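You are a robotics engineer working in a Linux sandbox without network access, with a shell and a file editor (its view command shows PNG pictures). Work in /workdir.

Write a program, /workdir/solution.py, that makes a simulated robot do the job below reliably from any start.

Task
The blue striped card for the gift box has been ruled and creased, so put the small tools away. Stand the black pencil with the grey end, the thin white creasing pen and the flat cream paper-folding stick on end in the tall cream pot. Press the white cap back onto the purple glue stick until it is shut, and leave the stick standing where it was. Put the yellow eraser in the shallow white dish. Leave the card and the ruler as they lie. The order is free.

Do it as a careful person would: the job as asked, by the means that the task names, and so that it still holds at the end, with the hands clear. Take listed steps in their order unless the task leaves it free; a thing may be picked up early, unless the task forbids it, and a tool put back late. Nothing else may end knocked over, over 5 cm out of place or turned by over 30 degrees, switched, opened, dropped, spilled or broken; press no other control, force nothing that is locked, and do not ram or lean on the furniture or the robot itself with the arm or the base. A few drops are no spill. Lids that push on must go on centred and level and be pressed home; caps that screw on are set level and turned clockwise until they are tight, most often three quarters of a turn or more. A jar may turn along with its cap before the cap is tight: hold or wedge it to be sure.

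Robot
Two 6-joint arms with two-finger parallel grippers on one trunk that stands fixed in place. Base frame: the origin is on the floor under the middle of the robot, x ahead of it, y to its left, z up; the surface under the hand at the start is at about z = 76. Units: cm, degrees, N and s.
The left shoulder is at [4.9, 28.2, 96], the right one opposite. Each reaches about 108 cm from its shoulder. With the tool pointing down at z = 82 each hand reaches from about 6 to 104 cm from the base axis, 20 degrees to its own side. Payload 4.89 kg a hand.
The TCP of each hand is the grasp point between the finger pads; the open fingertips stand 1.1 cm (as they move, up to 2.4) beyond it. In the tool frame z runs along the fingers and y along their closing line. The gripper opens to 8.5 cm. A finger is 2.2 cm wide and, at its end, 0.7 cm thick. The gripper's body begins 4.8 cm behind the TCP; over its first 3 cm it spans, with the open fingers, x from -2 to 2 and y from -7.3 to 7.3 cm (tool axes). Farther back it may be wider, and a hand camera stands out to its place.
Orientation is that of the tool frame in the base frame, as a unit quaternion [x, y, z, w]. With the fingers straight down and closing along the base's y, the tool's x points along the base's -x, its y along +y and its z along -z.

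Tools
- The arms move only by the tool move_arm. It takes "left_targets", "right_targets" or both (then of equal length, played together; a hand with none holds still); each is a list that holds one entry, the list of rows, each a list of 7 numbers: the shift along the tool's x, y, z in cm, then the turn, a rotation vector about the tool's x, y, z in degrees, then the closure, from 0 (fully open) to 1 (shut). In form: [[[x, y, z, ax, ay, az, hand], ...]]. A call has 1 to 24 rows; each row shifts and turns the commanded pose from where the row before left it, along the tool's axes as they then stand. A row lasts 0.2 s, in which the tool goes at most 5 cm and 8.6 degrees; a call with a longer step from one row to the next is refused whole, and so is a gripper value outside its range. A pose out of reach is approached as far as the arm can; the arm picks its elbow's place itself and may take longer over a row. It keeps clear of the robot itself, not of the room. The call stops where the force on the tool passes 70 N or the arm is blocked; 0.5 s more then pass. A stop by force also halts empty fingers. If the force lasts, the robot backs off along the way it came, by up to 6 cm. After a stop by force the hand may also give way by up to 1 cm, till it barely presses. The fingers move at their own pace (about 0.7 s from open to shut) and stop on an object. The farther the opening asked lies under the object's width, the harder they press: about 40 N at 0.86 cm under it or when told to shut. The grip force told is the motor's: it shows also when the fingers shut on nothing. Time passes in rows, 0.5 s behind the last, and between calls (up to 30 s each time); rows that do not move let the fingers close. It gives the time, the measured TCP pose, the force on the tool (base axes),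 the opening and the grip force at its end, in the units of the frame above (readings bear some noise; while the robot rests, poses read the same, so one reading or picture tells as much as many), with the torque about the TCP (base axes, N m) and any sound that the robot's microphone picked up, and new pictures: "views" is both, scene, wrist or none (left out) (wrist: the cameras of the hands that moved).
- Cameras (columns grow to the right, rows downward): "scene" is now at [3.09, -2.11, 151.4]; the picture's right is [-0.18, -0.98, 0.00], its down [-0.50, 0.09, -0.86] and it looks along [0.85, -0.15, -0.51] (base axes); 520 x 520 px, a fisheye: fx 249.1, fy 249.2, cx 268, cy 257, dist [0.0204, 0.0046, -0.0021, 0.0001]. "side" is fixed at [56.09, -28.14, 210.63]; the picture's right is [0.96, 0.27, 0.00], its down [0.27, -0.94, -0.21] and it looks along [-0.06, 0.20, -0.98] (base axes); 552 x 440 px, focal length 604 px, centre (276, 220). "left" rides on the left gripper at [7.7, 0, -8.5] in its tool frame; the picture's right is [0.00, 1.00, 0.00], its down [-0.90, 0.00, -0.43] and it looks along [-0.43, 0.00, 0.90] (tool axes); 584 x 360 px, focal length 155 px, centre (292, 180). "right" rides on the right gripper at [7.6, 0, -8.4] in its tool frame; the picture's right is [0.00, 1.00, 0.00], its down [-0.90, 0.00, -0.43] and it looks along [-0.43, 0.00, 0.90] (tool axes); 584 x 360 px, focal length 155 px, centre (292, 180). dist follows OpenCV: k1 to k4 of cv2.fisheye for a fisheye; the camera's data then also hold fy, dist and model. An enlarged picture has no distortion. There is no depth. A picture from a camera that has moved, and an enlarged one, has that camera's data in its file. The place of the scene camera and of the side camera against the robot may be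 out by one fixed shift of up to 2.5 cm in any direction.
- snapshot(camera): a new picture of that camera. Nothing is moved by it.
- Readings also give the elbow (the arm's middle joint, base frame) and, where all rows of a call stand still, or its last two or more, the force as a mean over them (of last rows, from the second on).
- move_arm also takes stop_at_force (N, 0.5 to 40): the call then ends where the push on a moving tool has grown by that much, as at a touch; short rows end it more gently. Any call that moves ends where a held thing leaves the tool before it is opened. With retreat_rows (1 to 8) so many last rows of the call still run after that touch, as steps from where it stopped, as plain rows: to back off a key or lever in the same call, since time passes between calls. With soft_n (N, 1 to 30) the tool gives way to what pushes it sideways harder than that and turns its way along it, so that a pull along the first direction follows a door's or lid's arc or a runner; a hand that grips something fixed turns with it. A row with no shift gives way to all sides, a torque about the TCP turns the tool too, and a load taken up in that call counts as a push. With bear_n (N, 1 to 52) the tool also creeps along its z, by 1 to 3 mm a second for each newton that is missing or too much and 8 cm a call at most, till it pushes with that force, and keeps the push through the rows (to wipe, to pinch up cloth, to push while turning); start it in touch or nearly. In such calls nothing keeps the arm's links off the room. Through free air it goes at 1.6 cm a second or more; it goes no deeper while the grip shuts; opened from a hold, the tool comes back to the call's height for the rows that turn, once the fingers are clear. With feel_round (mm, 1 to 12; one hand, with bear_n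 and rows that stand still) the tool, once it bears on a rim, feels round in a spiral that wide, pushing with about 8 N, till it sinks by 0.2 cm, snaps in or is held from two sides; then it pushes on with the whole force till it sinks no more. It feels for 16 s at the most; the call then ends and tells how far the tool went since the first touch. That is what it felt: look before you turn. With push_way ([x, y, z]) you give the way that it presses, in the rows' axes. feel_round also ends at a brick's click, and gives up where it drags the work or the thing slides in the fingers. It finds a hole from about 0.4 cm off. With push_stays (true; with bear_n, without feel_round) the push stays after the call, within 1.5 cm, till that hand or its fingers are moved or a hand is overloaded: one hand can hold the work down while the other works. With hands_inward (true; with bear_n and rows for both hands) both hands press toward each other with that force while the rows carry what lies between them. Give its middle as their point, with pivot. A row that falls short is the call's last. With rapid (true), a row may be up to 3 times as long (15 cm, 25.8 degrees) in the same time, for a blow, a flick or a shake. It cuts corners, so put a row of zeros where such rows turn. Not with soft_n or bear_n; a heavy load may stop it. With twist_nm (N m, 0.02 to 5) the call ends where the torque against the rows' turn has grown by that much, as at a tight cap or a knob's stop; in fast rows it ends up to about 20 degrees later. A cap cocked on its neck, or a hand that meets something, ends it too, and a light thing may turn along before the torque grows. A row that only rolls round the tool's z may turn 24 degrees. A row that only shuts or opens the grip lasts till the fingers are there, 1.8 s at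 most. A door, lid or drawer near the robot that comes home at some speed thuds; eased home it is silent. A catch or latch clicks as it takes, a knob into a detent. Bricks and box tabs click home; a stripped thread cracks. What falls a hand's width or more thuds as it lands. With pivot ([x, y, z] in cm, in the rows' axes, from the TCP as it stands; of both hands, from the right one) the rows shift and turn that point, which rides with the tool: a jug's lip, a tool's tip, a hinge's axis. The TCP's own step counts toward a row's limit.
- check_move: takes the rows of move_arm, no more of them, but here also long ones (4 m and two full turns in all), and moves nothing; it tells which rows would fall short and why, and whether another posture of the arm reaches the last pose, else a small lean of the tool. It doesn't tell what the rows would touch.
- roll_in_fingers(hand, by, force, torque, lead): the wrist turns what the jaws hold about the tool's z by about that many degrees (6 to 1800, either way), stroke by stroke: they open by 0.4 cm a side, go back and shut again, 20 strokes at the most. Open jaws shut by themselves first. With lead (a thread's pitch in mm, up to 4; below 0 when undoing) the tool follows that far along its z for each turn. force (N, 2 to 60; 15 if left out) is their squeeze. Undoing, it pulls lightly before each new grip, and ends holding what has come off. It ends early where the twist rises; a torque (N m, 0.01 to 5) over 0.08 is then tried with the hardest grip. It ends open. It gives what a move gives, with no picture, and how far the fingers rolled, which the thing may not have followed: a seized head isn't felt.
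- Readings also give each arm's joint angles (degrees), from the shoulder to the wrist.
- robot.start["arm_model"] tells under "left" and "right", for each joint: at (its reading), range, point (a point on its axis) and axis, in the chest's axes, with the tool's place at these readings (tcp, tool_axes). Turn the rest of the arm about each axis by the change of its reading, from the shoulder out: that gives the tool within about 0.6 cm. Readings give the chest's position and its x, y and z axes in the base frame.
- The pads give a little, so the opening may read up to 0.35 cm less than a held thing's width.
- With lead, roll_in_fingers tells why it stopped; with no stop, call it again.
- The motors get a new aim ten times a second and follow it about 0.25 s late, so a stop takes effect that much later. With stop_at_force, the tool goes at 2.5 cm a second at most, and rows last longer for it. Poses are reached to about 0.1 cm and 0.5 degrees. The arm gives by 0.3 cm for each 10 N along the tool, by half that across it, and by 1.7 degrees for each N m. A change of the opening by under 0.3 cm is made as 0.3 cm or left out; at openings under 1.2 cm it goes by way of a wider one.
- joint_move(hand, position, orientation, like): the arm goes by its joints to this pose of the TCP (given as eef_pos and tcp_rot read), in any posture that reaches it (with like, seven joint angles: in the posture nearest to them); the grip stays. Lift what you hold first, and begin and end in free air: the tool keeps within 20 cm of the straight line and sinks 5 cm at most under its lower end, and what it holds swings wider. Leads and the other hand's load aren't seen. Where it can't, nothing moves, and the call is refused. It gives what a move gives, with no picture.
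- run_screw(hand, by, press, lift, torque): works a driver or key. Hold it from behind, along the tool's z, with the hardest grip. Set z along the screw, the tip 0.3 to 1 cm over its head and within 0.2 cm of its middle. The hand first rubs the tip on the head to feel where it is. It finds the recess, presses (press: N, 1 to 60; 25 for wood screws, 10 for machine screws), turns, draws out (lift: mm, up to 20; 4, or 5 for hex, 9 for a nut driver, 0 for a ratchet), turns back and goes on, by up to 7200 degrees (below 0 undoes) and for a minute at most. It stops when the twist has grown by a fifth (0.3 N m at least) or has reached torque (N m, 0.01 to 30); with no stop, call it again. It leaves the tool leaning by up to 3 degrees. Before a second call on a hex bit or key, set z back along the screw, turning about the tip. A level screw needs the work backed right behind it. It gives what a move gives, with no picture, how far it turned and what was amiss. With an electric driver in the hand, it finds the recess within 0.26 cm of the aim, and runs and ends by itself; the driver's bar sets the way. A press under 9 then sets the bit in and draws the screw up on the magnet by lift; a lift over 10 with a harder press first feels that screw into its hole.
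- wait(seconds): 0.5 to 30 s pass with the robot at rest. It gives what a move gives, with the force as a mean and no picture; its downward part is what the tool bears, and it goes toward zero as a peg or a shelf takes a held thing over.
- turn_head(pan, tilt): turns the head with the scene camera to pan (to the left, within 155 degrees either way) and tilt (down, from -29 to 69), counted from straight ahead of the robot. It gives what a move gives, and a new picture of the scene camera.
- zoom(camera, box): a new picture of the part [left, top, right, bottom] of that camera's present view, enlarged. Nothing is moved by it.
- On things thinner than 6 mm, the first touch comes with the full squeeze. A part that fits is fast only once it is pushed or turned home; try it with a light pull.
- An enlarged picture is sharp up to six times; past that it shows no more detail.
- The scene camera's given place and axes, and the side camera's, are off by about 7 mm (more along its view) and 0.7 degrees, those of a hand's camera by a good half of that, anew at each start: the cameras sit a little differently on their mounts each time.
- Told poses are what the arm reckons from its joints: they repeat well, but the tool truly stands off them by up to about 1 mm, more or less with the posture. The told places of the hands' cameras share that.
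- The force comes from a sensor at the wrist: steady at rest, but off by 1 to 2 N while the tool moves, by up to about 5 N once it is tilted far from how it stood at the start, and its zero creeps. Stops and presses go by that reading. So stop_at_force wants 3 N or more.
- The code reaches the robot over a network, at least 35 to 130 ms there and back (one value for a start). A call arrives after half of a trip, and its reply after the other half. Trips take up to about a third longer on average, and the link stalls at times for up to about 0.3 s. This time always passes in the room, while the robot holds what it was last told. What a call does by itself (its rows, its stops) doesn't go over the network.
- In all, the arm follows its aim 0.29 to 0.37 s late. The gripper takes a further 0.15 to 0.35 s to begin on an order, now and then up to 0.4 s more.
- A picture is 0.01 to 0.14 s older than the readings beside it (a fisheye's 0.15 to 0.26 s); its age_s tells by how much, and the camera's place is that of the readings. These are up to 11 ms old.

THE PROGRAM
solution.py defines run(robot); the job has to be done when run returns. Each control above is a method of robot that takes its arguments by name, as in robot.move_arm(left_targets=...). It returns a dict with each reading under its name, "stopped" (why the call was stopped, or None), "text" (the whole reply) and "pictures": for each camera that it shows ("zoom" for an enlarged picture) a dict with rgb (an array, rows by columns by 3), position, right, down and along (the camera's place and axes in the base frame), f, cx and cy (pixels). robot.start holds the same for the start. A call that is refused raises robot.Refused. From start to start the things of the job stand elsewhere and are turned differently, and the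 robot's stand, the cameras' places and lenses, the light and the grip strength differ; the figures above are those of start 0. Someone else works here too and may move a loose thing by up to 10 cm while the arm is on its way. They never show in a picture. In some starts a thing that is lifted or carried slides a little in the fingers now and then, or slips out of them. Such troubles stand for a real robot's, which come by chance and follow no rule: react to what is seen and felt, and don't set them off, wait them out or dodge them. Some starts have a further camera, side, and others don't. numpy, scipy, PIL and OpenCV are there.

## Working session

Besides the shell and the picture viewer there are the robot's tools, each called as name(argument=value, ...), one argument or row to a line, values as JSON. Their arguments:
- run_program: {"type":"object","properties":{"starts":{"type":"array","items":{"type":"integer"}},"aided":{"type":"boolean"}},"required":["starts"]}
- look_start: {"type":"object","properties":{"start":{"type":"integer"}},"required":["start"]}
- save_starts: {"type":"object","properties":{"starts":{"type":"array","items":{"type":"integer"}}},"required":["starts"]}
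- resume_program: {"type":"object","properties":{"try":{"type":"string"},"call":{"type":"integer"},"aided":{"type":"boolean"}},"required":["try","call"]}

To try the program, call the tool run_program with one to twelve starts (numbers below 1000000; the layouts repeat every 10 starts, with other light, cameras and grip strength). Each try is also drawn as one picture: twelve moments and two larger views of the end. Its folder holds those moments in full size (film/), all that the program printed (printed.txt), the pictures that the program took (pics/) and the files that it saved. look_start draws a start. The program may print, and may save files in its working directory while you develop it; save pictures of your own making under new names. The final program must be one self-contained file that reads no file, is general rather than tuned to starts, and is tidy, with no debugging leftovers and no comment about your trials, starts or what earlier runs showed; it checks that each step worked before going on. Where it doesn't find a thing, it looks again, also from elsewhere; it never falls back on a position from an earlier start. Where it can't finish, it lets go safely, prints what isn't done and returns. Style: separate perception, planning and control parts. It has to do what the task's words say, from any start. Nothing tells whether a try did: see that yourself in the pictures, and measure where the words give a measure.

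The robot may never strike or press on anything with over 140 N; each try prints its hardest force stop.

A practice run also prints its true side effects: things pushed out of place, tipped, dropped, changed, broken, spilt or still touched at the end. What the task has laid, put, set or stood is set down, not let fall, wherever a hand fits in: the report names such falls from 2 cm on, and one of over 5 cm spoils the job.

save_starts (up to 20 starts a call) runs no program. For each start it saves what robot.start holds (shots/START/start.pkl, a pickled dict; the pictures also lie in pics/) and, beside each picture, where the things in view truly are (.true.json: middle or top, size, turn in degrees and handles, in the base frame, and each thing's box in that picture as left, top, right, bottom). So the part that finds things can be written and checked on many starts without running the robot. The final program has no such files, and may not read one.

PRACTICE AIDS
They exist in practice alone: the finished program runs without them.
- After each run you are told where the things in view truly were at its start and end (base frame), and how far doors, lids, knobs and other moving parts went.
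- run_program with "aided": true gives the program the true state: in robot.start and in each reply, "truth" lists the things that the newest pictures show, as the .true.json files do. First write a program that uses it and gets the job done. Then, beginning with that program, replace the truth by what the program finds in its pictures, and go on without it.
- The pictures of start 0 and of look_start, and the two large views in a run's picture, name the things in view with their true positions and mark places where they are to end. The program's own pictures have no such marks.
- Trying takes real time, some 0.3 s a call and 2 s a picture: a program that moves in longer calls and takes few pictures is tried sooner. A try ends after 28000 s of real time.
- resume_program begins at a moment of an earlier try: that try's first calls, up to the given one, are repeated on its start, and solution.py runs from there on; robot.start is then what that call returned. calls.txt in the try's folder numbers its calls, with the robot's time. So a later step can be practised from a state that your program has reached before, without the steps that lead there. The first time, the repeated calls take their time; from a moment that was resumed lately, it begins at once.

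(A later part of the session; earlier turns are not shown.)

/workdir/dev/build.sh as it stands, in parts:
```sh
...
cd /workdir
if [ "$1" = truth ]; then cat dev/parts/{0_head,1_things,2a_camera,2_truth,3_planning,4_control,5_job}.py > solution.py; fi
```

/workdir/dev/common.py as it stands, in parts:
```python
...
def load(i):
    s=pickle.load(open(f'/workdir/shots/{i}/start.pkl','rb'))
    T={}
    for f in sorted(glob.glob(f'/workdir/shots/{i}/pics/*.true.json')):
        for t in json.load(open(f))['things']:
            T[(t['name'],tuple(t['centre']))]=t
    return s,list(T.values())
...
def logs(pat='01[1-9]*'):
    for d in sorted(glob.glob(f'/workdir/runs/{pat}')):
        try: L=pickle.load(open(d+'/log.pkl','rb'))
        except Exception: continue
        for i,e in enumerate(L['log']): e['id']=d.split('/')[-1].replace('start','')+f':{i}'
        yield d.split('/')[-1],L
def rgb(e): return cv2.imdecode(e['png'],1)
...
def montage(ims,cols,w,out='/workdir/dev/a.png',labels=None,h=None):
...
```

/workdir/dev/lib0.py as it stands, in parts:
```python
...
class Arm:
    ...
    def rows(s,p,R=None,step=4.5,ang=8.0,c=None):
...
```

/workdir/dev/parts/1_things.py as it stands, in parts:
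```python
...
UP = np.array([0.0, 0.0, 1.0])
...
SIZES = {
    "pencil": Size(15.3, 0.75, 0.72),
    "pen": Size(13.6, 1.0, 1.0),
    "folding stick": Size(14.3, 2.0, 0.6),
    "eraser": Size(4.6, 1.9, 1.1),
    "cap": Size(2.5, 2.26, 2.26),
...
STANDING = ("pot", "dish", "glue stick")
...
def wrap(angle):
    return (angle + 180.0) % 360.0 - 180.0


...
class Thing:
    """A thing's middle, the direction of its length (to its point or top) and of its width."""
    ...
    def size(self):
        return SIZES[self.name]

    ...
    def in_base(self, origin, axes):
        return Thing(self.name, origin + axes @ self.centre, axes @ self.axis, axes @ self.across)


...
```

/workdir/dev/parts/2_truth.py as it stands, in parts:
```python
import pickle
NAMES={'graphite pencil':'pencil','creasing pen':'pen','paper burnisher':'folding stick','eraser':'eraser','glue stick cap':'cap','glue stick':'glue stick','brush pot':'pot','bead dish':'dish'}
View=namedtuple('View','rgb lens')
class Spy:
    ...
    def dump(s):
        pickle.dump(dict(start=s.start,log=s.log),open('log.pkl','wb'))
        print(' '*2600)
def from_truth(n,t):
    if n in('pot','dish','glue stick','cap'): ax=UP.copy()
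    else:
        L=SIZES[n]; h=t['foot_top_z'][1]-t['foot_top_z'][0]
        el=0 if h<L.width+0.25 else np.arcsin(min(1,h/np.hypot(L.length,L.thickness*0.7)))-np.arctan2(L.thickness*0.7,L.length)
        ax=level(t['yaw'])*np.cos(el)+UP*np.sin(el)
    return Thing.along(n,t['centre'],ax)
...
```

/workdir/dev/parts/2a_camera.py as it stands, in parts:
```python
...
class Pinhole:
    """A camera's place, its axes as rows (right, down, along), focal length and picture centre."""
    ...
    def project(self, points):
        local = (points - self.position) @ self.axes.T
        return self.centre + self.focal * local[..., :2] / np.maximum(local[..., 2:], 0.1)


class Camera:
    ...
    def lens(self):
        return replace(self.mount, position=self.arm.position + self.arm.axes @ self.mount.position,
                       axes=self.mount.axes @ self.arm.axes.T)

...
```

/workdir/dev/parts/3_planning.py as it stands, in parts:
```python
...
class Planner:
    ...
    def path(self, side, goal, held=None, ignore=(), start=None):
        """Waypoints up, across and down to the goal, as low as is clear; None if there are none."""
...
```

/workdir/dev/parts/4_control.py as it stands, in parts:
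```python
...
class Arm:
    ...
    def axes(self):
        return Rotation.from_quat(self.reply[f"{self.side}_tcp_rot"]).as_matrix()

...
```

View /workdir/dev/a.png

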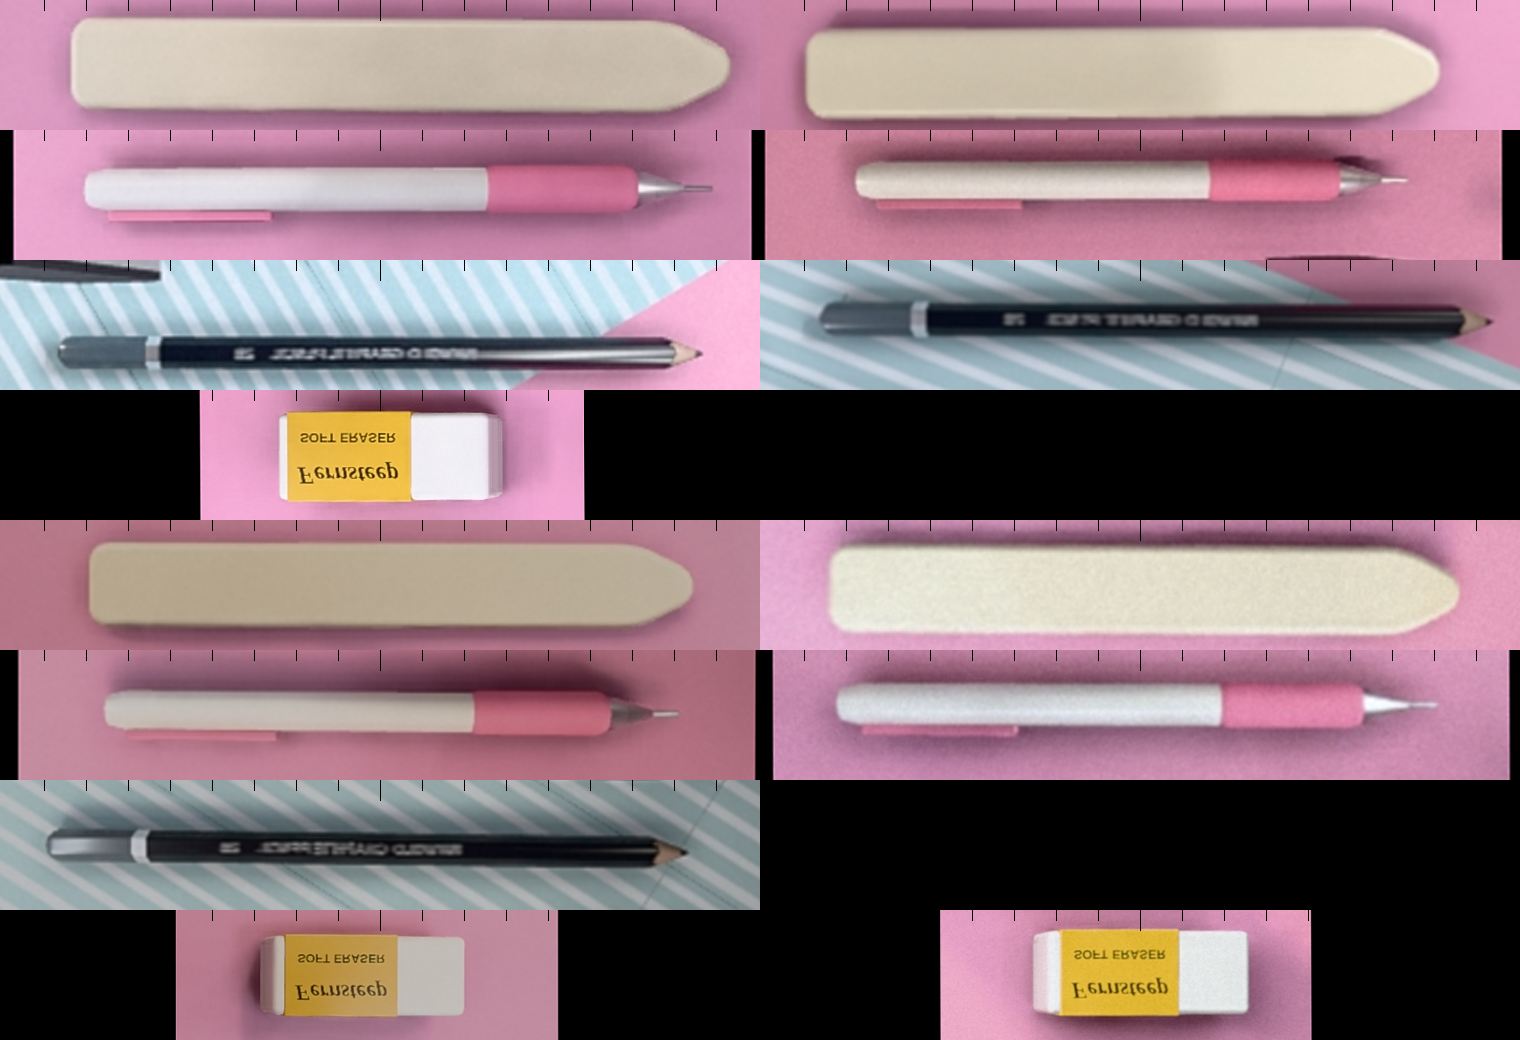

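View /workdir/dev/b.png

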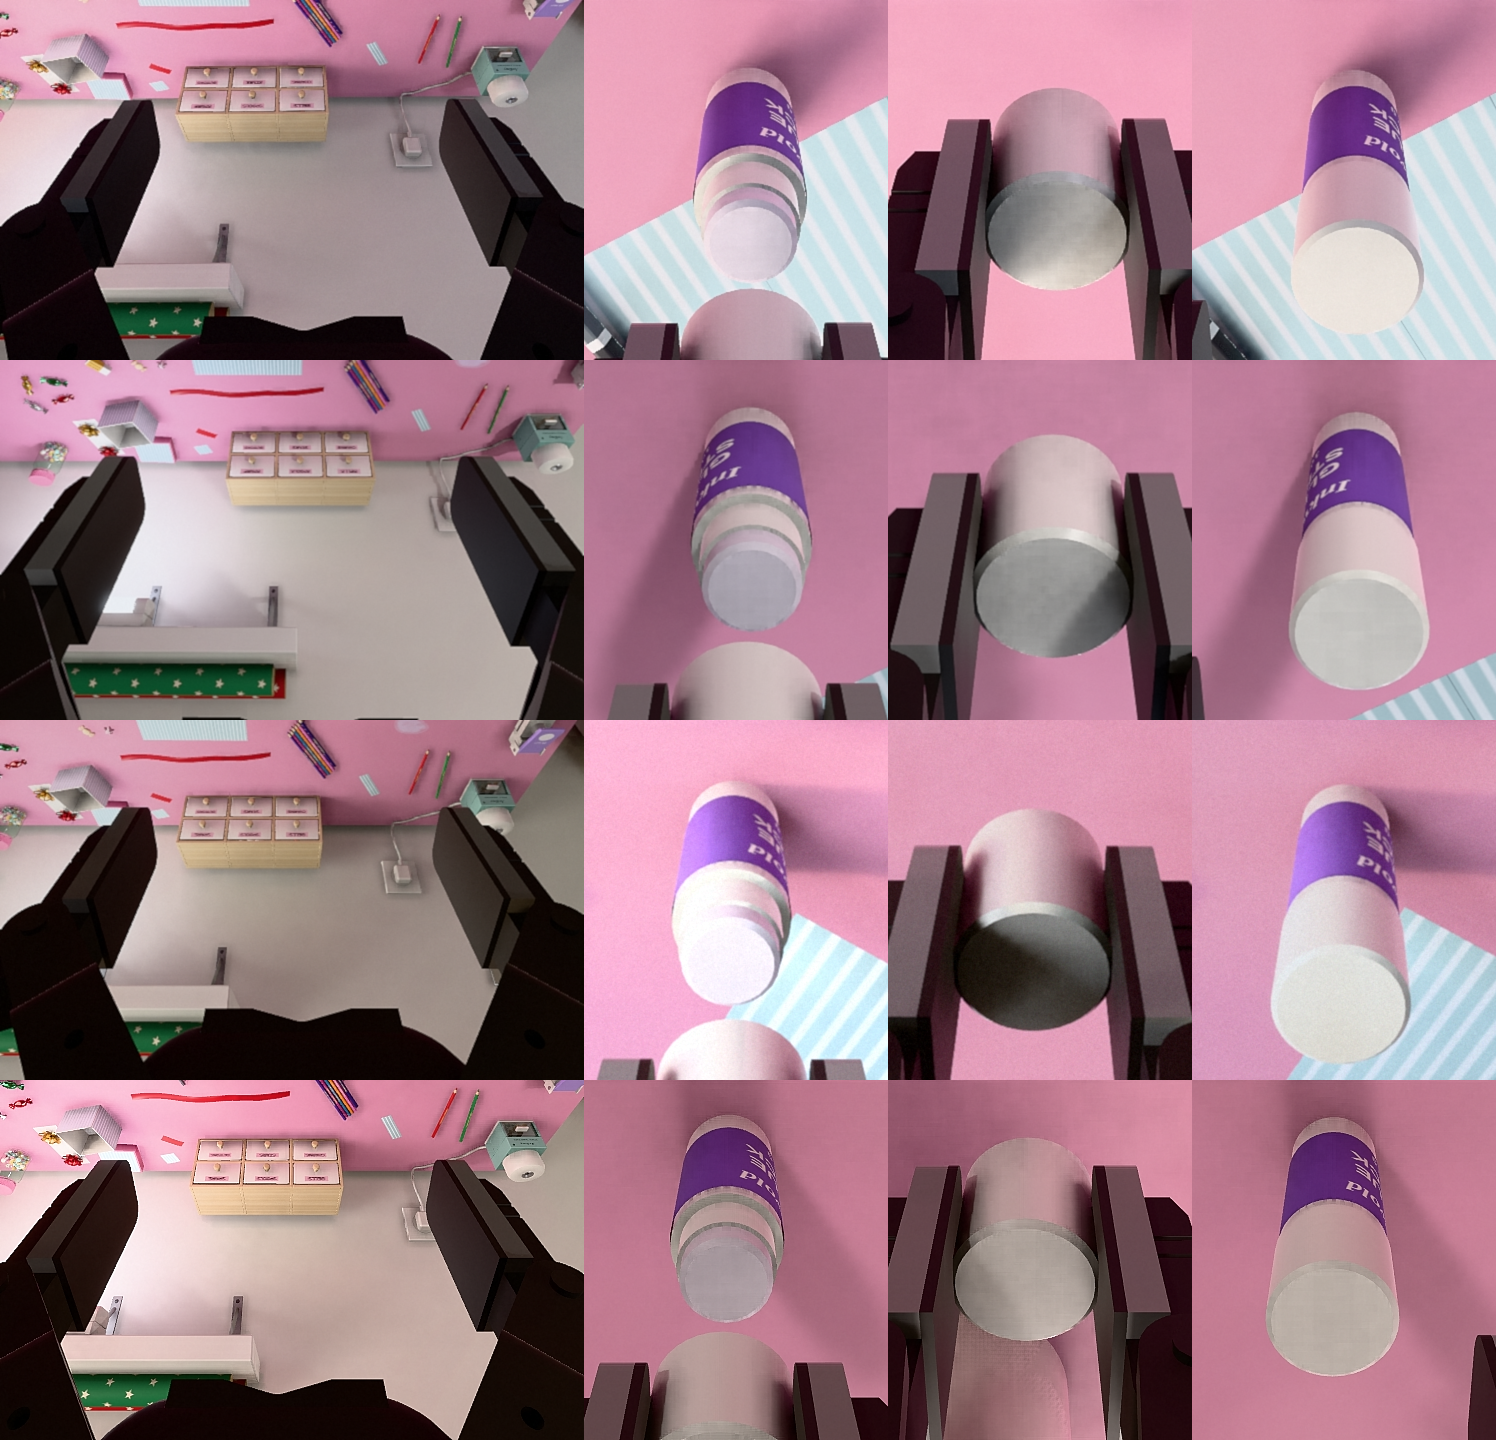

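```bash
cd /workdir && cat > dev/core0.py <<'E'
# prototype of the matcher (edges only), to recover true mounts
import sys; sys.path[:0]=['/workdir','/workdir/dev']
from common import *
exec(''.join(open(f'/workdir/dev/parts/{n}.py').read() for n in('0_head','1_things','2a_camera','2_truth')))
from functools import cached_property, lru_cache
PROFILES = {
    "pencil": [(-7.65, 0, "grey"), (-7.65, 0.35, "grey"), (-5.6, 0.36, "white"), (-5.25, 0.37, "black"),
               (6.9, 0.37, "cream"), (7.65, 0.04, None)],
    "pen": [(-6.8, 0, "white"), (-6.8, 0.42, "white"), (-6.0, 0.48, "white"), (1.95, 0.48, "rose"), (5.2, 0.48, "rose"), (5.2, 0.33, "grey"),
            (6.2, 0.1, "grey"), (6.8, 0.05, None)],
    "folding stick": [(-7.15, 0, "cream"), (-7.15, 0.98, "cream"), (5.6, 0.98, "cream"), (6.3, 0.8, "cream"), (7.1, 0.3, "cream"), (7.15, 0, None)],
    "eraser": [(-2.3, 0, "white"), (-2.3, 0.95, "white"), (-2.05, 0.95, "yellow"), (0.65, 0.95, "white"), (2.3, 0.93, "white"), (2.3, 0, None)],
    "cap": [(-1.25, 0, "shade"), (-1.25, 0.9, "white"), (-1.25, 1.13, "side"), (1.15, 1.13, "white"), (1.25, 1.04, "white"), (1.25, 0, None)],
    "glue stick": [(-3.7, 0, "white"), (-3.7, 1.05, "side"), (-2.65, 1.05, "purple"), (2.0, 1.05, "white"), (2.1, 0.88, "side"), (2.9, 0.88, "side"),
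                   (3.0, 0.78, "side"), (3.6, 0.78, "white"), (3.7, 0.7, "white"), (3.7, 0, None)],
    "pot": [(-4.5, 0, "side"), (-4.5, 3.1, "side"), (4.5, 3.15, "cream"), (4.5, 2.75, "shade"), (4.5, 0, None)],
    "dish": [(1.8, 5.1, "white"), (1.8, 0, None)],
}
BOXY=("eraser","folding stick")
DIRECTIONS=8
class View:
    def __init__(s,rgb,lens):
        s.rgb,s.lens=rgb,lens
        s.smooth=cv2.GaussianBlur(rgb,(0,0),1.2)
    @cached_property
    def edge_distance(s):
        dx,dy=cv2.Sobel(s.smooth,cv2.CV_16S,1,0),cv2.Sobel(s.smooth,cv2.CV_16S,0,1)
        s.edges=edges=cv2.Canny(dx,dy,18,30,L2gradient=True)>0
        g=((dx[edges]+1j*dy[edges])**2).sum(axis=1)
        out=[]
        for k in range(DIRECTIONS):
            m=np.ones(edges.shape,np.uint8); m[edges]=np.cos(np.angle(-g)-2*np.pi*k/DIRECTIONS)<0.75
            out.append(cv2.distanceTransform(m,cv2.DIST_L2,3))
        return np.minimum(out,1e3)
    def index(s,p):
        h,w=s.rgb.shape[:2]; x,y=p[...,0],p[...,1]
        return np.clip(y,0,h-1).astype(int),np.clip(x,0,w-1).astype(int),(x>=0)&(x<w)&(y>=0)&(y<h)
class Shape:
    def __init__(s,name,spacing):
        s.name=name; s.size=SIZES[name]; P=PROFILES[name]; edges=[]; probes=[]; s.colours=[]
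        for (s0,r0,c),(s1,r1,_) in zip(P,P[1:]):
            flat=s1-s0<0.15; end=np.sign(s0) if flat and abs(s0)>s.size.length/2-0.15 else 0
            n=int(round(np.hypot(s1-s0,r1-r0)/spacing))
            for f in (np.arange(n)+0.5)/n:
                a,r=s0+f*(s1-s0),r0+f*(r1-r0)
                if not flat:
                    for side in(-1,1): edges.append([(a,r,90*side,side,0),(a+0.01*(s1-s0),r+0.01*(r1-r0),90*side,side,0)])
                for ang in ((45,135,225,315) if end else () if flat else (-35,0,35)):
                    probes.append((a,r,ang,0,end)); s.colours.append(c)
        for i,(a,r,c) in enumerate(P):
            end=np.sign(a) if abs(a)>s.size.length/2-0.15 else 0
            if r>0.2 and (end or c!=P[i-1][2]):
                n=int(np.clip(2*np.pi*r/spacing,8,32))
                for ang in wrap(np.arange(n)*360/n):
                    if abs(ang)<70 or end: edges.append([(a,r,ang+d,0,end*(abs(ang)>=70 or r<0.9*s.size.width/2 and r>0.7)) for d in(0,1)])
        s.edges=np.array(edges,np.float32).transpose(1,0,2).reshape(-1,5); s.probes=np.array(probes,np.float32)
    def surface(s,rows,T,eye):
        along,radius,angle,side,end=rows.T
        flat=s.size.thickness/s.size.width
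        basis=np.stack([T.axis,T.across,np.cross(T.axis,T.across)],axis=1).astype(np.float32)
        e,u,v=(basis@(eye-T.centre).astype(np.float32)[...,None]).transpose(1,0,2)
        v=v/flat; boxy=s.name in BOXY; q=1/7 if boxy else 1
        angle=np.radians(angle)+np.arctan2(np.sign(v)*np.abs(v)**q,np.sign(u)*np.abs(u)**q)-side*np.arcsin(np.minimum(radius/np.hypot(u,v),1))
        c,sn=np.cos(angle),np.sin(angle)
        if boxy: radius=radius/np.maximum(np.maximum(np.abs(c),np.abs(sn)),0.78)
        local=np.stack([np.broadcast_to(along,c.shape),radius*c,radius*flat*sn],-1)
        return T.centre[:,None]+local@basis,(end==0)|(e*end>s.size.length/2)
@lru_cache(None)
def shape(name,spacing): return Shape(name,spacing)
def edge_score(view,T,tol,spacing=0.4):
    S=shape(T.name,spacing); pts,vis=S.surface(S.edges,T,view.lens.position)
    p,q=np.split(view.lens.project(pts),2,axis=1); vis=np.split(vis,2,axis=1)[0]; d=q-p
    k=np.round(np.arctan2(d[...,1],d[...,0])*DIRECTIONS/np.pi).astype(int)%DIRECTIONS
    y,x,ins=view.index(p); sc=view.lens.focal/((T.centre-view.lens.position)@view.lens.axes[2])
    m=1/(1+(view.edge_distance[k,y,x]/np.hypot(1.3,tol*sc)[:,None])**2)
    return (m*vis*ins).sum(1)/vis.sum(1)
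def varied(t,tw,pivot):
    R=Rotation.from_rotvec(tw[:,3:],degrees=True)
    return Thing(t.name,pivot+R.apply(t.centre-pivot)+tw[:,:3],R.apply(t.axis),R.apply(t.across))
def one(T,i=0): return Thing(T.name,T.centre[i],T.axis[i],T.across[i])
rng=np.random.default_rng(0)
def refine(view,t,moves,tol0,rounds=9,n=150):
    mu=np.zeros(len(moves)); C=np.eye(len(moves))
    for tol in np.geomspace(tol0,0.03,rounds):
        X=rng.multivariate_normal(mu,C,n); X[0]=mu
        sc=edge_score(view,varied(t,X@moves,t.centre),tol); E=X[np.argsort(-sc)[:n//8]]
        mu=E[:n//20].mean(0); C=0.9*(E-mu).T@(E-mu)/len(E)+0.15*C
    T=varied(t,mu[None]@moves,t.centre)
    return one(T),edge_score(view,T,0.03)[0]
def draw(view,t,im=None,spacing=0.4):
    im=view.rgb.copy() if im is None else im; S=shape(t.name,spacing); T=varied(t,np.zeros((1,6)),t.centre)
    pts,vis=S.surface(S.edges,T,view.lens.position)
    for p in view.lens.project(pts)[vis]: cv2.circle(im,(int(p[0]),int(p[1])),1,(0,255,0),-1)
    return im
def corrected(e,m):
    L=Pinhole(**e['lens']); A=e['tool'][1]
    return replace(L,position=L.position+A@m[:3],axes=L.axes@A@Rotation.from_rotvec(m[3:],degrees=True).as_matrix().T@A.T)
def on_desk(e,n):
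    t=e['truth'].get(n)
    return t and n in e['fresh'] and t['foot_top_z'][0]<76.15 and not (e['held'] and e['held']['name']==n) and (n!='cap' or t['tilt']<5)
def capped(e): return e['truth']['cap']['centre'][2]>82 and not (e['held'] and e['held']['name']=='cap')
E
cat > dev/mounts.py <<'E'
from core0 import *
from scipy.optimize import least_squares
import os
F='/workdir/dev/mounts.pkl'; M=pickle.load(open(F,'rb')) if os.path.exists(F) else {}
for run,L in logs(sys.argv[1]):
  for side in('left','right'):
    m=np.zeros(6); E=[e for e in L['log'] if e['side']==side]
    S=[e for e in E if e['tag'][0]=='survey'][:1]+[e for e in E if e['tag'][0]=='measure']+[e for e in E if e['tag'][0]=='check' and e['tool'][0][2]<120][::3][:12]
    V=[View(rgb(e),None) for e in S]
    for it in range(2):
        obs=[]
        for e,v in zip(S,V):
            v.lens=corrected(e,m)
            for n in (SIZES if e['tag'][0]=='survey' else [e['tag'][1]]):
                if not on_desk(e,n) or n=='glue stick' and capped(e): continue
                t=from_truth(n,e['truth'][n]); d=np.linalg.norm(t.centre-v.lens.position); sg=(0.5+0.008*d)*(1 if it==0 else 0.3)
                mv=np.diag([sg,sg,0,0,0,1.5])[[0,1] if t.upright else [0,1,5]]
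                f,sc=refine(v,t,mv,sg/2)
                k=t.size.length/2*UP*(0.6 if n!='dish' else 1) if t.upright else 0
                if sc>(0.4 if it==0 else 0.5): obs.append((e,t.centre+k,v.lens.project(f.centre+k),d,n,sc))
        def res(m): return np.concatenate([(corrected(e,m).project(p)-uv)/e['lens']['focal']*d/(0.07+0.001*d) for e,p,uv,d,_,_ in obs]+[m/[.6,.6,.6,.5,.5,.5]])
        r=least_squares(res,m,loss='soft_l1'); m=r.x
    near=sum(o[3]<25 for o in obs); M[run,side]=(m,near)
    print(run,side,m.round(2),len(obs),near,'res',np.median(np.abs(r.fun)).round(2),{n[:5]:float(np.median([o[5] for o in obs if o[4]==n] or [0]).round(2)) for n in SIZES}.values())
pickle.dump(M,open(F,'wb'))
E
cd dev && time python mounts.py '01[12]*'
```

```text
011_start21 left [-0.22  0.31  0.19 -0.61 -0.2  -0.13] 17 6 res 0.53 dict_values([0.86, 0.75, 0.87, 0.71, 0.86, 0.77, 0.68, 0.84])
011_start21 right [ 0.44 -0.05  0.19  0.02 -0.2   0.17] 17 3 res 0.31 dict_values([0.83, 0.74, 0.91, 0.61, 0.0, 0.72, 0.67, 0.85])
011_start32 left [ 0.02  0.03 -0.42  0.29 -0.13  0.15] 21 5 res 0.51 dict_values([0.83, 0.83, 0.66, 0.65, 0.87, 0.67, 0.67, 0.78])
011_start32 right [-0.48  0.36  0.66  0.12 -0.47 -0.26] 11 3 res 0.55 dict_values([0.79, 0.77, 0.84, 0.59, 0.0, 0.7, 0.58, 0.78])
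012_start109 left [ 0.29 -0.16 -0.29 -0.03 -0.1   0.19] 14 4 res 0.4 dict_values([0.63, 0.73, 0.83, 0.69, 0.83, 0.68, 0.62, 0.77])
012_start109 right [-0.09  0.33  0.16  0.22 -0.14 -0.12] 23 6 res 0.34 dict_values([0.86, 0.75, 0.93, 0.73, 0.0, 0.66, 0.69, 0.77])
012_start111 left [ 0.15  0.57  0.03 -0.15 -0.33 -0.24] 17 5 res 0.41 dict_values([0.87, 0.78, 0.84, 0.71, 0.87, 0.76, 0.66, 0.68])
012_start111 right [-0.53  0.02  1.11  0.25 -0.36 -0.06] 22 10 res 0.55 dict_values([0.88, 0.78, 0.89, 0.67, 0.0, 0.74, 0.58, 0.78])
012_start43 left [-0.39 -0.03  0.74  0.38 -0.41  0.32] 23 11 res 0.51 dict_values([0.83, 0.72, 0.85, 0.62, 0.86, 0.71, 0.7, 0.56])
012_start43 right [ 0.21  0.39 -0.78  0.32 -0.17 -0.13] 13 3 res 0.42 dict_values([0.91, 0.79, 0.68, 0.64, 0.0, 0.73, 0.64, 0.83])
012_start54 left [ 0.37  0.23 -0.62  0.36  0.29  0.06] 7 0 res 0.4 dict_values([0.81, 0.56, 0.75, 0.78, 0.0, 0.73, 0.79, 0.8])
012_start54 right [-0.4  -0.11 -0.12 -0.27  0.4   0.21] 28 11 res 0.41 dict_values([0.87, 0.79, 0.9, 0.68, 0.88, 0.75, 0.7, 0.82])
012_start65 left [ 0.15 -0.05 -0.5   0.11 -0.25  0.06] 7 0 res 0.29 dict_values([0.82, 0.51, 0.82, 0.59, 0.0, 0.71, 0.59, 0.77])
012_start65 right [-0.27  0.13  0.57  0.17  0.1  -0.15] 26 13 res 0.45 dict_values([0.79, 0.72, 0.92, 0.7, 0.82, 0.58, 0.65, 0.79])
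012_start76 left [-0.32  0.4   0.62 -0.44 -0.04 -0.22] 17 8 res 0.74 dict_values([0.83, 0.7, 0.77, 0.75, 0.0, 0.75, 0.59, 0.8])
012_start76 right [-0.39  0.11  0.49  0.29 -0.05  0.13] 24 12 res 0.53 dict_values([0.76, 0.62, 0.83, 0.7, 0.86, 0.71, 0.61, 0.71])
012_start87 left [-0.19  0.14  0.03 -0.01 -1.05  0.12] 14 4 res 0.54 dict_values([0.78, 0.72, 0.73, 0.74, 0.84, 0.73, 0.63, 0.82])
012_start87 right [-0.63 -0.13 -0.25 -0.07 -0.1  -0.39] 22 5 res 0.45 dict_values([0.82, 0.73, 0.88, 0.68, 0.0, 0.72, 0.74, 0.74])
012_start98 left [-0.4  -0.05  0.16  0.09  0.34  0.16] 17 7 res 0.27 dict_values([0.82, 0.6, 0.72, 0.67, 0.87, 0.76, 0.66, 0.75])
012_start98 right [ 0.35 -0.04 -0.11 -0.06  0.02  0.36] 21 5 res 0.53 dict_values([0.87, 0.73, 0.83, 0.72, 0.0, 0.74, 0.62, 0.78])
real	0m16.826s
user	0m17.031s
sys	0m0.486s
```

```bash
cd /workdir/dev && cat > ov.py <<'E'
from core0 import *
M=pickle.load(open('mounts.pkl','rb')); ims=[]
for run,L in list(logs('012*'))[1:8:3]:
    for n in ('glue stick','cap','pot','dish','eraser'):
        E=[e for e in L['log'] if e['tag']==('measure',n)]
        if n in('pot',) and len(ims)>5: E=[e for e in L['log'] if e['tag']==('check',n) and e['tool'][0][2]<120 and n in e['fresh']]
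        e=E[0]; v=View(rgb(e),corrected(e,M[run,e['side']][0])); t=from_truth(n,e['truth'][n])
        f,sc=refine(v,t,np.diag([.1,.1,0,0,0,1])[[0,1,5]],0.1); print(run,n,(f.centre-t.centre).round(2),round(sc,2))
        im=v.rgb.copy(); im[v.edges]=(0,0,255); im=draw(v,f,im,0.2)
        c=v.lens.project(f.centre); x=int(np.clip(c[0]-150,0,284)); ims.append(im[:,x:x+300])
montage(ims,5,300)
E
python ov.py
```

```text
012_start111 glue stick [ 0.04 -0.01  0.  ] 0.78
012_start111 cap [-0.   -0.04  0.  ] 0.93
012_start111 pot [0.28 0.09 0.  ] 0.61
012_start111 dish [0.02 0.04 0.  ] 0.78
012_start111 eraser [0.01 0.02 0.  ] 0.62
012_start65 glue stick [0.01 0.03 0.  ] 0.63
012_start65 cap [0.03 0.07 0.  ] 0.89
012_start65 pot [ 0.14 -0.11  0.  ] 0.66
012_start65 dish [-0.1   0.09  0.  ] 0.8
012_start65 eraser [-0.    0.19  0.  ] 0.65
012_start98 glue stick [ 0.06 -0.02  0.  ] 0.75
012_start98 cap [ 0.07 -0.04  0.  ] 0.89
012_start98 pot [ 0.06 -0.11  0.  ] 0.75
012_start98 dish [ 0.06 -0.08  0.  ] 0.81
012_start98 eraser [0.07 0.01 0.  ] 0.73
```

View /workdir/dev/a.png

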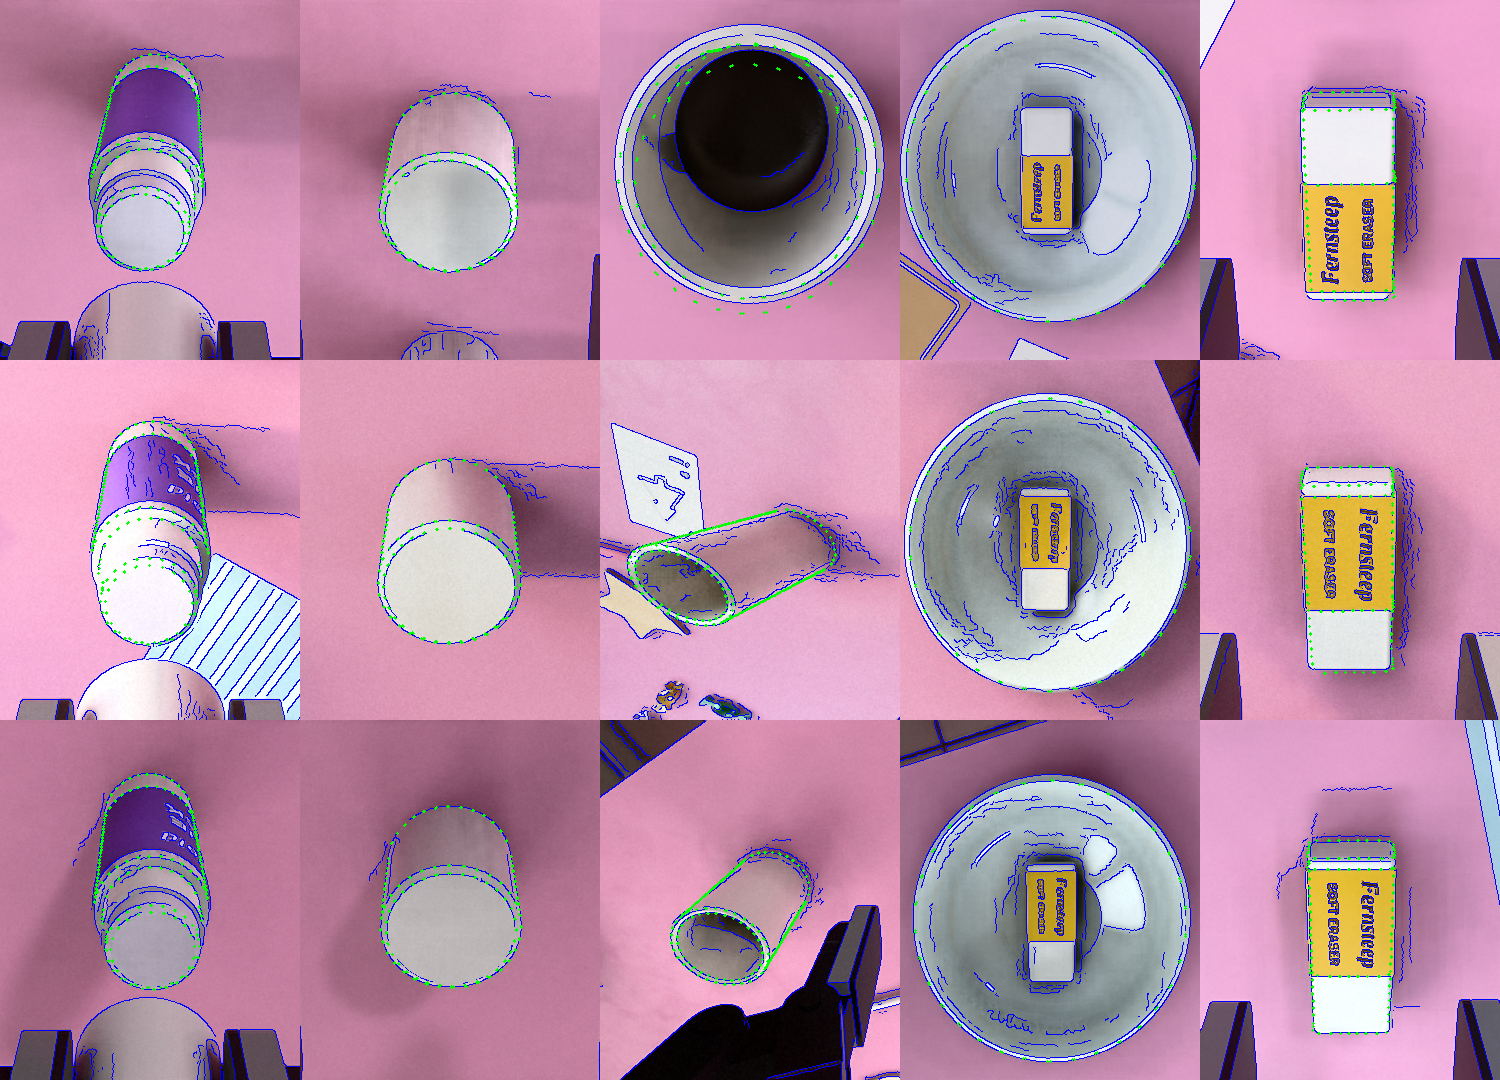

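```bash
cd /workdir/dev && python - <<'E'
s=open('core0.py').read()
a=s.index('PROFILES = {'); b=s.index('BOXY=')
s=s[:a]+'''PROFILES = {
    "pencil": [(-7.65, 0, "grey"), (-7.65, 0.35, "grey"), (-5.6, 0.36, "white"), (-5.25, 0.37, "black"),
               (6.9, 0.37, "cream"), (7.65, 0.04, None)],
    "pen": [(-6.8, 0, "white"), (-6.8, 0.42, "white"), (-6.0, 0.48, "white"), (1.95, 0.48, "rose"), (5.2, 0.48, "rose"), (5.2, 0.33, "grey"),
            (6.2, 0.1, "grey"), (6.8, 0.05, None)],
    "folding stick": [(-7.15, 0, "cream"), (-7.15, 0.98, "cream"), (5.6, 0.98, "cream"), (6.3, 0.8, "cream"), (7.1, 0.3, "cream"), (7.15, 0, None)],
    "eraser": [(-2.3, 0, "white"), (-2.3, 0.95, "white"), (-2.05, 0.98, "yellow"), (0.65, 0.98, "white"), (2.3, 0.95, "white"), (2.3, 0, None)],
    "cap": [(-1.25, 0, "shade"), (-1.25, 0.9, "white"), (-1.25, 1.13, "side"), (1.15, 1.13, "white"), (1.25, 1.04, "white"), (1.25, 0, None)],
    "glue stick": [(-3.7, 0, "white"), (-3.7, 1.05, "side"), (-2.65, 1.07, "purple"), (1.83, 1.07, "side"), (2.03, 1.05, "white"), (2.1, 0.88, "side"), (2.9, 0.88, "white"),
                   (2.95, 0.78, "side"), (3.6, 0.78, "white"), (3.7, 0.7, "white"), (3.7, 0, None)],
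    "pot": [(-4.5, 0, "side"), (-4.5, 3.05, "side"), (4.42, 3.18, "cream"), (4.45, 2.75, "shade"), (4.5, 0, None)],
    "dish": [(1.8, 5.15, "white"), (1.8, 4.95, "white"), (1.8, 0, None)],
}
'''+s[b:]
s=s.replace("if abs(ang)<70 or end: edges.append([(a,r,ang+d,0,end*(abs(ang)>=70 or r<0.9*s.size.width/2 and r>0.7)) for d in(0,1)])","if abs(ang)<80 or end: edges.append([(a,r,ang+d,0,end) for d in(0,1)])")
s=s.replace("        angle=np.radians(angle)+","        front=np.hypot(u,v)*np.where(side,0.7,np.cos(np.radians(angle)))>radius\n        angle=np.radians(angle)+")
s=s.replace("(end==0)|(e*end>s.size.length/2)","front|(e*end>s.size.length/2)")
open('core0.py','w').write(s)
E
cat > tune.py <<'E'
from core0 import *
import core0
M=pickle.load(open('mounts.pkl','rb')); D={n:[] for n in SIZES}
for run,L in logs('01[12]*'):
    for n in SIZES:
        E=[e for e in L['log'] if e['tag']==('measure',n) and on_desk(e,n) and not(n=='glue stick' and capped(e))][:1]
        if n in('pot','dish'): E+=[e for e in L['log'] if e['tag']==('check',n) and e['tool'][0][2]<120 and n in e['fresh']][:2]
        for e in E:
            if M[run,e['side']][1]>2: D[n].append((e,M[run,e['side']][0]))
for n in SIZES:
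    V=[View(rgb(e),corrected(e,m)) for e,m in D[n]]; T=[from_truth(n,e['truth'][n]) for e,m in D[n]]
    P=[list(p) for p in PROFILES[n]]; PROFILES[n]=P
    for it in range(3):
        shape.cache_clear()
        F=[refine(v,t,np.diag([.1,.1,0,0,0,1])[[0,1,5]],0.1) for v,t in zip(V,T)]
        G=[(v,varied(f,np.zeros((1,6)),f.centre)) for v,(f,sc) in zip(V,F) if sc>0.55]
        def total():
            shape.cache_clear(); return np.mean([edge_score(v,f,0.02,0.2)[0] for v,f in G])
        best=total()
        for p in P:
            for k in(0,1):
                if p[1]==0: continue
                for d in(0.03,-0.03,0.01,-0.01):
                    was=abs(p[0])>SIZES[n].length/2-0.15; n0=len(shape(n,0.2).edges)
                    p[k]+=d; s=total()
                    if s>best+3e-4 and was==(abs(p[0])>SIZES[n].length/2-0.15) and abs(len(shape(n,0.2).edges)-n0)<6: best=s
                    else: p[k]-=d; shape.cache_clear()
    print(n,round(best,2),len(G),[(round(a,2),round(b,2)) for a,b,c in P])
    print('    off',np.array([[(f.centre-t.centre)@x for x in ((t.axis,t.across) if not t.upright else (e['tool'][1][:,0],e['tool'][1][:,1]))] for (f,sc),t,(e,m) in zip(F,T,D[n]) if sc>.55]).mean(0).round(2))
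E
python mounts.py '01[12]*' >/dev/null; time python tune.py
```

```text
pencil 0.87 9 [(-7.65, 0), (-7.54, 0.38), (-5.58, 0.39), (-5.24, 0.37), (6.78, 0.37), (7.55, 0.02)]
    off [0.07 0.01]
pen 0.86 10 [(-6.8, 0), (-6.69, 0.36), (-6.0, 0.44), (1.96, 0.47), (5.12, 0.48), (5.15, 0.3), (6.2, 0.06), (6.86, 0.09)]
    off [-0.1  -0.07]
folding stick 0.89 9 [(-7.15, 0), (-7.11, 0.98), (5.65, 0.98), (6.24, 0.77), (7.06, 0.32), (7.15, 0)]
    off [ 0.08 -0.02]
eraser 0.76 7 [(-2.3, 0), (-2.27, 0.92), (-2.05, 1.02), (0.65, 0.99), (2.26, 0.94), (2.3, 0)]
    off [0.02 0.01]
cap 0.78 10 [(-1.25, 0), (-1.29, 0.98), (-1.24, 1.13), (1.15, 1.13), (1.28, 1.03), (1.25, 0)]
    off [-0.03  0.01]
glue stick 0.81 10 [(-3.7, 0), (-3.7, 1.05), (-2.53, 1.06), (1.78, 1.09), (2.07, 1.05), (2.07, 0.88), (2.95, 0.85), (3.0, 0.79), (3.57, 0.8), (3.67, 0.7), (3.7, 0)]
    off [-0.02  0.01]
pot 0.83 20 [(-4.5, 0), (-4.47, 3.01), (4.46, 3.2), (4.45, 2.79), (4.5, 0)]
    off [-0.04 -0.02]
dish 0.79 19 [(1.8, 5.18), (1.87, 4.99), (1.8, 0)]
    off [0. 0.]
real	0m7.968s
user	0m8.048s
sys	0m0.289s
```

```bash
cd /workdir/dev && python - <<'E'
s=open('core0.py').read()
a=s.index('PROFILES = {'); b=s.index('BOXY=')
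s=s[:a]+'''PROFILES = {
    "pencil": [(-7.55, 0, "grey"), (-7.55, 0.37, "grey"), (-5.55, 0.37, "white"), (-5.2, 0.37, "black"),
               (6.85, 0.37, "cream"), (7.65, 0.02, None)],
    "pen": [(-6.78, 0, "white"), (-6.78, 0.37, "white"), (-6.1, 0.45, "white"), (1.88, 0.47, "rose"), (5.05, 0.49, "rose"), (5.07, 0.3, "grey"),
            (6.1, 0.08, "grey"), (6.8, 0.06, None)],
    "folding stick": [(-7.1, 0, "cream"), (-7.1, 0.98, "cream"), (5.68, 0.98, "cream"), (6.3, 0.77, "cream"), (7.1, 0.32, "cream"), (7.15, 0, None)],
    "eraser": [(-2.27, 0, "white"), (-2.27, 0.95, "white"), (-2.05, 1.0, "yellow"), (0.66, 0.99, "white"), (2.27, 0.95, "white"), (2.27, 0, None)],
    "cap": [(-1.25, 0, "shade"), (-1.25, 0.9, "white"), (-1.25, 1.13, "side"), (1.15, 1.13, "white"), (1.27, 1.03, "white"), (1.27, 0, None)],
    "glue stick": [(-3.7, 0, "white"), (-3.7, 1.05, "side"), (-2.53, 1.07, "purple"), (1.78, 1.08, "side"), (2.06, 1.05, "white"), (2.08, 0.88, "side"), (2.95, 0.86, "white"),
                   (3.0, 0.79, "side"), (3.58, 0.8, "white"), (3.68, 0.7, "white"), (3.68, 0, None)],
    "pot": [(-4.47, 0, "side"), (-4.47, 3.02, "side"), (4.46, 3.2, "cream"), (4.46, 2.79, "shade"), (4.46, 0, None)],
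    "dish": [(1.82, 5.18, "white"), (1.85, 4.99, "white"), (1.85, 0, None)],
}
'''+s[b:]
open('core0.py','w').write(s)
E
python mounts.py '01[12]*' >/dev/null
cat > cols.py <<'E'
from core0 import *
M=pickle.load(open('mounts.pkl','rb')); D=[]
for run,L in logs('01[12]*'):
    for k,e in enumerate(L['log']):
        if e['tag'][0] not in('survey','measure','check','held') or e['tag'][0]=='check' and e['tag'][1] in STANDING and k%4: continue
        v=View(rgb(e),corrected(e,M[run,e['side']][0]))
        px=v.smooth[::6,::6].reshape(-1,3).astype(float)+1; pk=px[(px[:,1]/px[:,0]<0.82)&(px[:,1]/px[:,0]>0.5)&(px[:,2]>px[:,1])&(px[:,0]>60)]
        desk=np.median(pk,0) if len(pk)>50 else np.full(3,np.nan)
        for n in (SIZES if e['tag'][0]=='survey' else [e['tag'][1]]):
            if e['tag'][0]=='held': t=Thing(**e['held']).in_base(*e['tool'][:2])
            elif not on_desk(e,n) or n=='glue stick' and capped(e): continue
            else: t=from_truth(n,e['truth'][n])
            f,sc=refine(v,t,np.diag([.15,.15,0,0,0,1])[[0,1,5]],0.1,6,80)
            if sc<0.62: continue
            S=shape(n,0.5); p,vis=S.surface(S.probes,varied(f,np.zeros((1,6)),f.centre),v.lens.position); y,x,ins=v.index(v.lens.project(p)[0])
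            for c,px,ok in zip(S.colours,v.smooth[y,x],vis[0]&ins):
                if ok: D.append((n+'/'+c,e['tag'][0],run+e['side'],px,desk))
        if e['tag'][0]=='survey':
            for px in pk[rng.integers(len(pk),size=60)]: D.append(('desk','survey',run+e['side'],px,desk))
            c=np.array(L['log'][2]['truth']['cap']['centre'])+[29.5,10.4,-1.2]
            y,x,ins=v.index(v.lens.project(c+rng.uniform(-1,1,(60,3))*[14,10,0]))
            for px in v.smooth[y,x][ins]: D.append(('card','survey',run+e['side'],px,desk))
pickle.dump(D,open('/tmp/cols.pkl','wb'))
E
python cols.py; cat > colplot.py <<'E'
from common import *
D=pickle.load(open('/tmp/cols.pkl','rb')); ims=[]; lab=[]
K=['desk','card','pencil/black','pencil/grey','pen/white','pen/rose','folding stick/cream','eraser/yellow','eraser/white','cap/white','cap/side','glue stick/purple','glue stick/white','pot/side','pot/shade','dish/white']
for k in K:
    P=np.array([d[3] for d in D if d[0]==k],float)+8; H=np.array([d[1]=='held' for d in D if d[0]==k]); Dk=np.array([d[4] for d in D if d[0]==k])
    l=np.log(P); pink=(l[:,0]+l[:,2])/2-l[:,1]; warm=l[:,0]-l[:,2]; val=P.max(1)-8
    q=lambda a:np.percentile(a,[2,15,50,85,98]).round(2)
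    print(f'{k:20s} pink',q(pink),'warm',q(warm),'val',q(val).astype(int), 'held' if H.any() else '', *([np.percentile(a[H],[10,90]).round(2) for a in(pink,warm,val)] if H.any() else []))
    im=np.full((300,380,3),255,np.uint8); cv2.line(im,(130,0),(130,300),(200,200,200)); cv2.line(im,(0,180),(380,180),(200,200,200))
    for a,b,c in zip(warm,pink,P): cv2.circle(im,(int(130+a*170),int(180-b*300)),1,tuple(int(x*0.8) for x in c-8),-1)
    ims.append(im); lab.append(k)
montage(ims,4,380,labels=lab)
E
python colplot.py
```

```text
desk                 pink [0.18 0.25 0.29 0.32 0.37] warm [0.11 0.16 0.21 0.27 0.32] val [118 161 202 232 255] 
card                 pink [-0.05 -0.03 -0.02 -0.01  0.  ] warm [-0.23 -0.18 -0.13 -0.08 -0.02] val [140 189 220 243 254] 
pencil/black         pink [-0.03 -0.01  0.04  0.24  0.59] warm [-0.59 -0.29 -0.1   0.06  0.33] val [ 13  35  63 105 166] held [0.02 0.59] [-0.38  0.36] [11.5 90.5]
pencil/grey          pink [-0.05 -0.03 -0.01  0.05  0.2 ] warm [-0.49 -0.27 -0.18 -0.05  0.15] val [ 12  80 110 154 200] held [-0.05  0.15] [-0.57  0.11] [  7.  140.9]
pen/white            pink [-0.    0.01  0.03  0.07  0.21] warm [-0.06 -0.01  0.04  0.12  0.23] val [ 37 163 208 246 255] held [-0.    0.12] [-0.04  0.2 ] [ 39.9 237. ]
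pen/rose             pink [0.24 0.32 0.38 0.45 0.94] warm [0.21 0.25 0.31 0.41 0.74] val [ 49 166 209 245 255] held [0.33 0.9 ] [0.25 0.74] [ 53.6 241.1]
folding stick/cream  pink [-0.04 -0.03 -0.01  0.11  0.2 ] warm [0.07 0.11 0.17 0.25 0.4 ] val [ 85 151 208 245 254] held [-0.04  0.16] [0.1  0.34] [ 82.3 239. ]
eraser/yellow        pink [-0.54 -0.36 -0.15 -0.05  0.08] warm [0.26 0.49 0.73 1.33 2.06] val [104 161 211 244 254] 
eraser/white         pink [-0.05 -0.    0.06  0.16  0.25] warm [-0.03  0.02  0.11  0.25  0.4 ] val [116 148 212 250 255] 
cap/white            pink [-0.03 -0.01 -0.    0.02  0.03] warm [-0.06 -0.01  0.03  0.1   0.22] val [ 28  70 181 229 255] held [-0.02  0.02] [0.  0.2] [ 33.  162.4]
cap/side             pink [0.03 0.07 0.13 0.2  0.27] warm [0.02 0.08 0.14 0.21 0.27] val [ 95 124 161 201 244] held [0.05 0.17] [0.06 0.2 ] [116.7 215.1]
glue stick/purple    pink [0.29 0.45 0.72 0.95 1.06] warm [-0.42 -0.32 -0.21 -0.09  0.05] val [ 83  96 121 154 224] 
glue stick/white     pink [0.03 0.05 0.07 0.68 0.92] warm [-0.32 -0.15 -0.02  0.1   0.25] val [ 88 109 167 225 255] 
pot/side             pink [-0.17  0.03  0.12  0.19  0.3 ] warm [0.03 0.1  0.18 0.28 0.88] val [ 17 125 167 209 247] 
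pot/shade            pink [-0.2  -0.08 -0.02  0.02  0.32] warm [0.03 0.13 0.28 0.6  0.96] val [ 11  36  84 129 173] 
dish/white           pink [-0.49 -0.04 -0.03 -0.01  0.01] warm [-0.11 -0.06  0.01  0.09  1.4 ] val [ 78 106 151 217 254] 
```

```bash
cd /workdir/dev && cat > pads.py <<'E'
from core0 import *
M=pickle.load(open('mounts.pkl','rb')); k=100
acc={}; 
for run,L in logs('01[12]*'):
    for e in [e for e in L['log'] if e['tag']==('calib',)]:
        m,near=M[run,e['side']]
        if near<5: continue
        lens=corrected(e,m); o,A,gap=e['tool']; im=rgb(e); v=View(im,lens); v.edge_distance; E=cv2.GaussianBlur(v.edges.astype(np.float32),(0,0),0.6)
        for sg in(-1,1):
            X,Z=np.meshgrid((np.arange(400)-200)/k,(200-np.arange(550))/k)
            for key,P in(('in',np.stack([X,np.full_like(X,sg*gap/2),Z],-1)),('front',np.stack([np.full_like(X,1.1),sg*(gap/2+X),Z],-1))):
                uv=lens.project(o+P@A.T).astype(np.float32)-0.5
                acc.setdefault((key,sg),[]).append(np.dstack([cv2.remap(im,uv[...,0],uv[...,1],1),cv2.remap(E,uv[...,0],uv[...,1],1)]))
    print(gap,end=' ')
ims=[]
for ch in(0,1):
  for key in sorted(acc):
    a=np.mean(acc[key],0); im=(255*(a[...,:3]/255)**0.6 if ch==0 else np.dstack([np.clip(a[...,3]*900,0,255)]*3)).astype(np.uint8).copy()
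    for c in range(0,550,50):
        for d in range(0,400,50): cv2.circle(im,(d,c),1+(c%100==0 and d%100==0),(0,255,0),-1)
    ims.append(im)
montage(ims,4,360)
E
python pads.py
```

```text
8.53 8.51 8.51 8.53 8.53 8.52 8.51 8.53 8.53 8.52 
```

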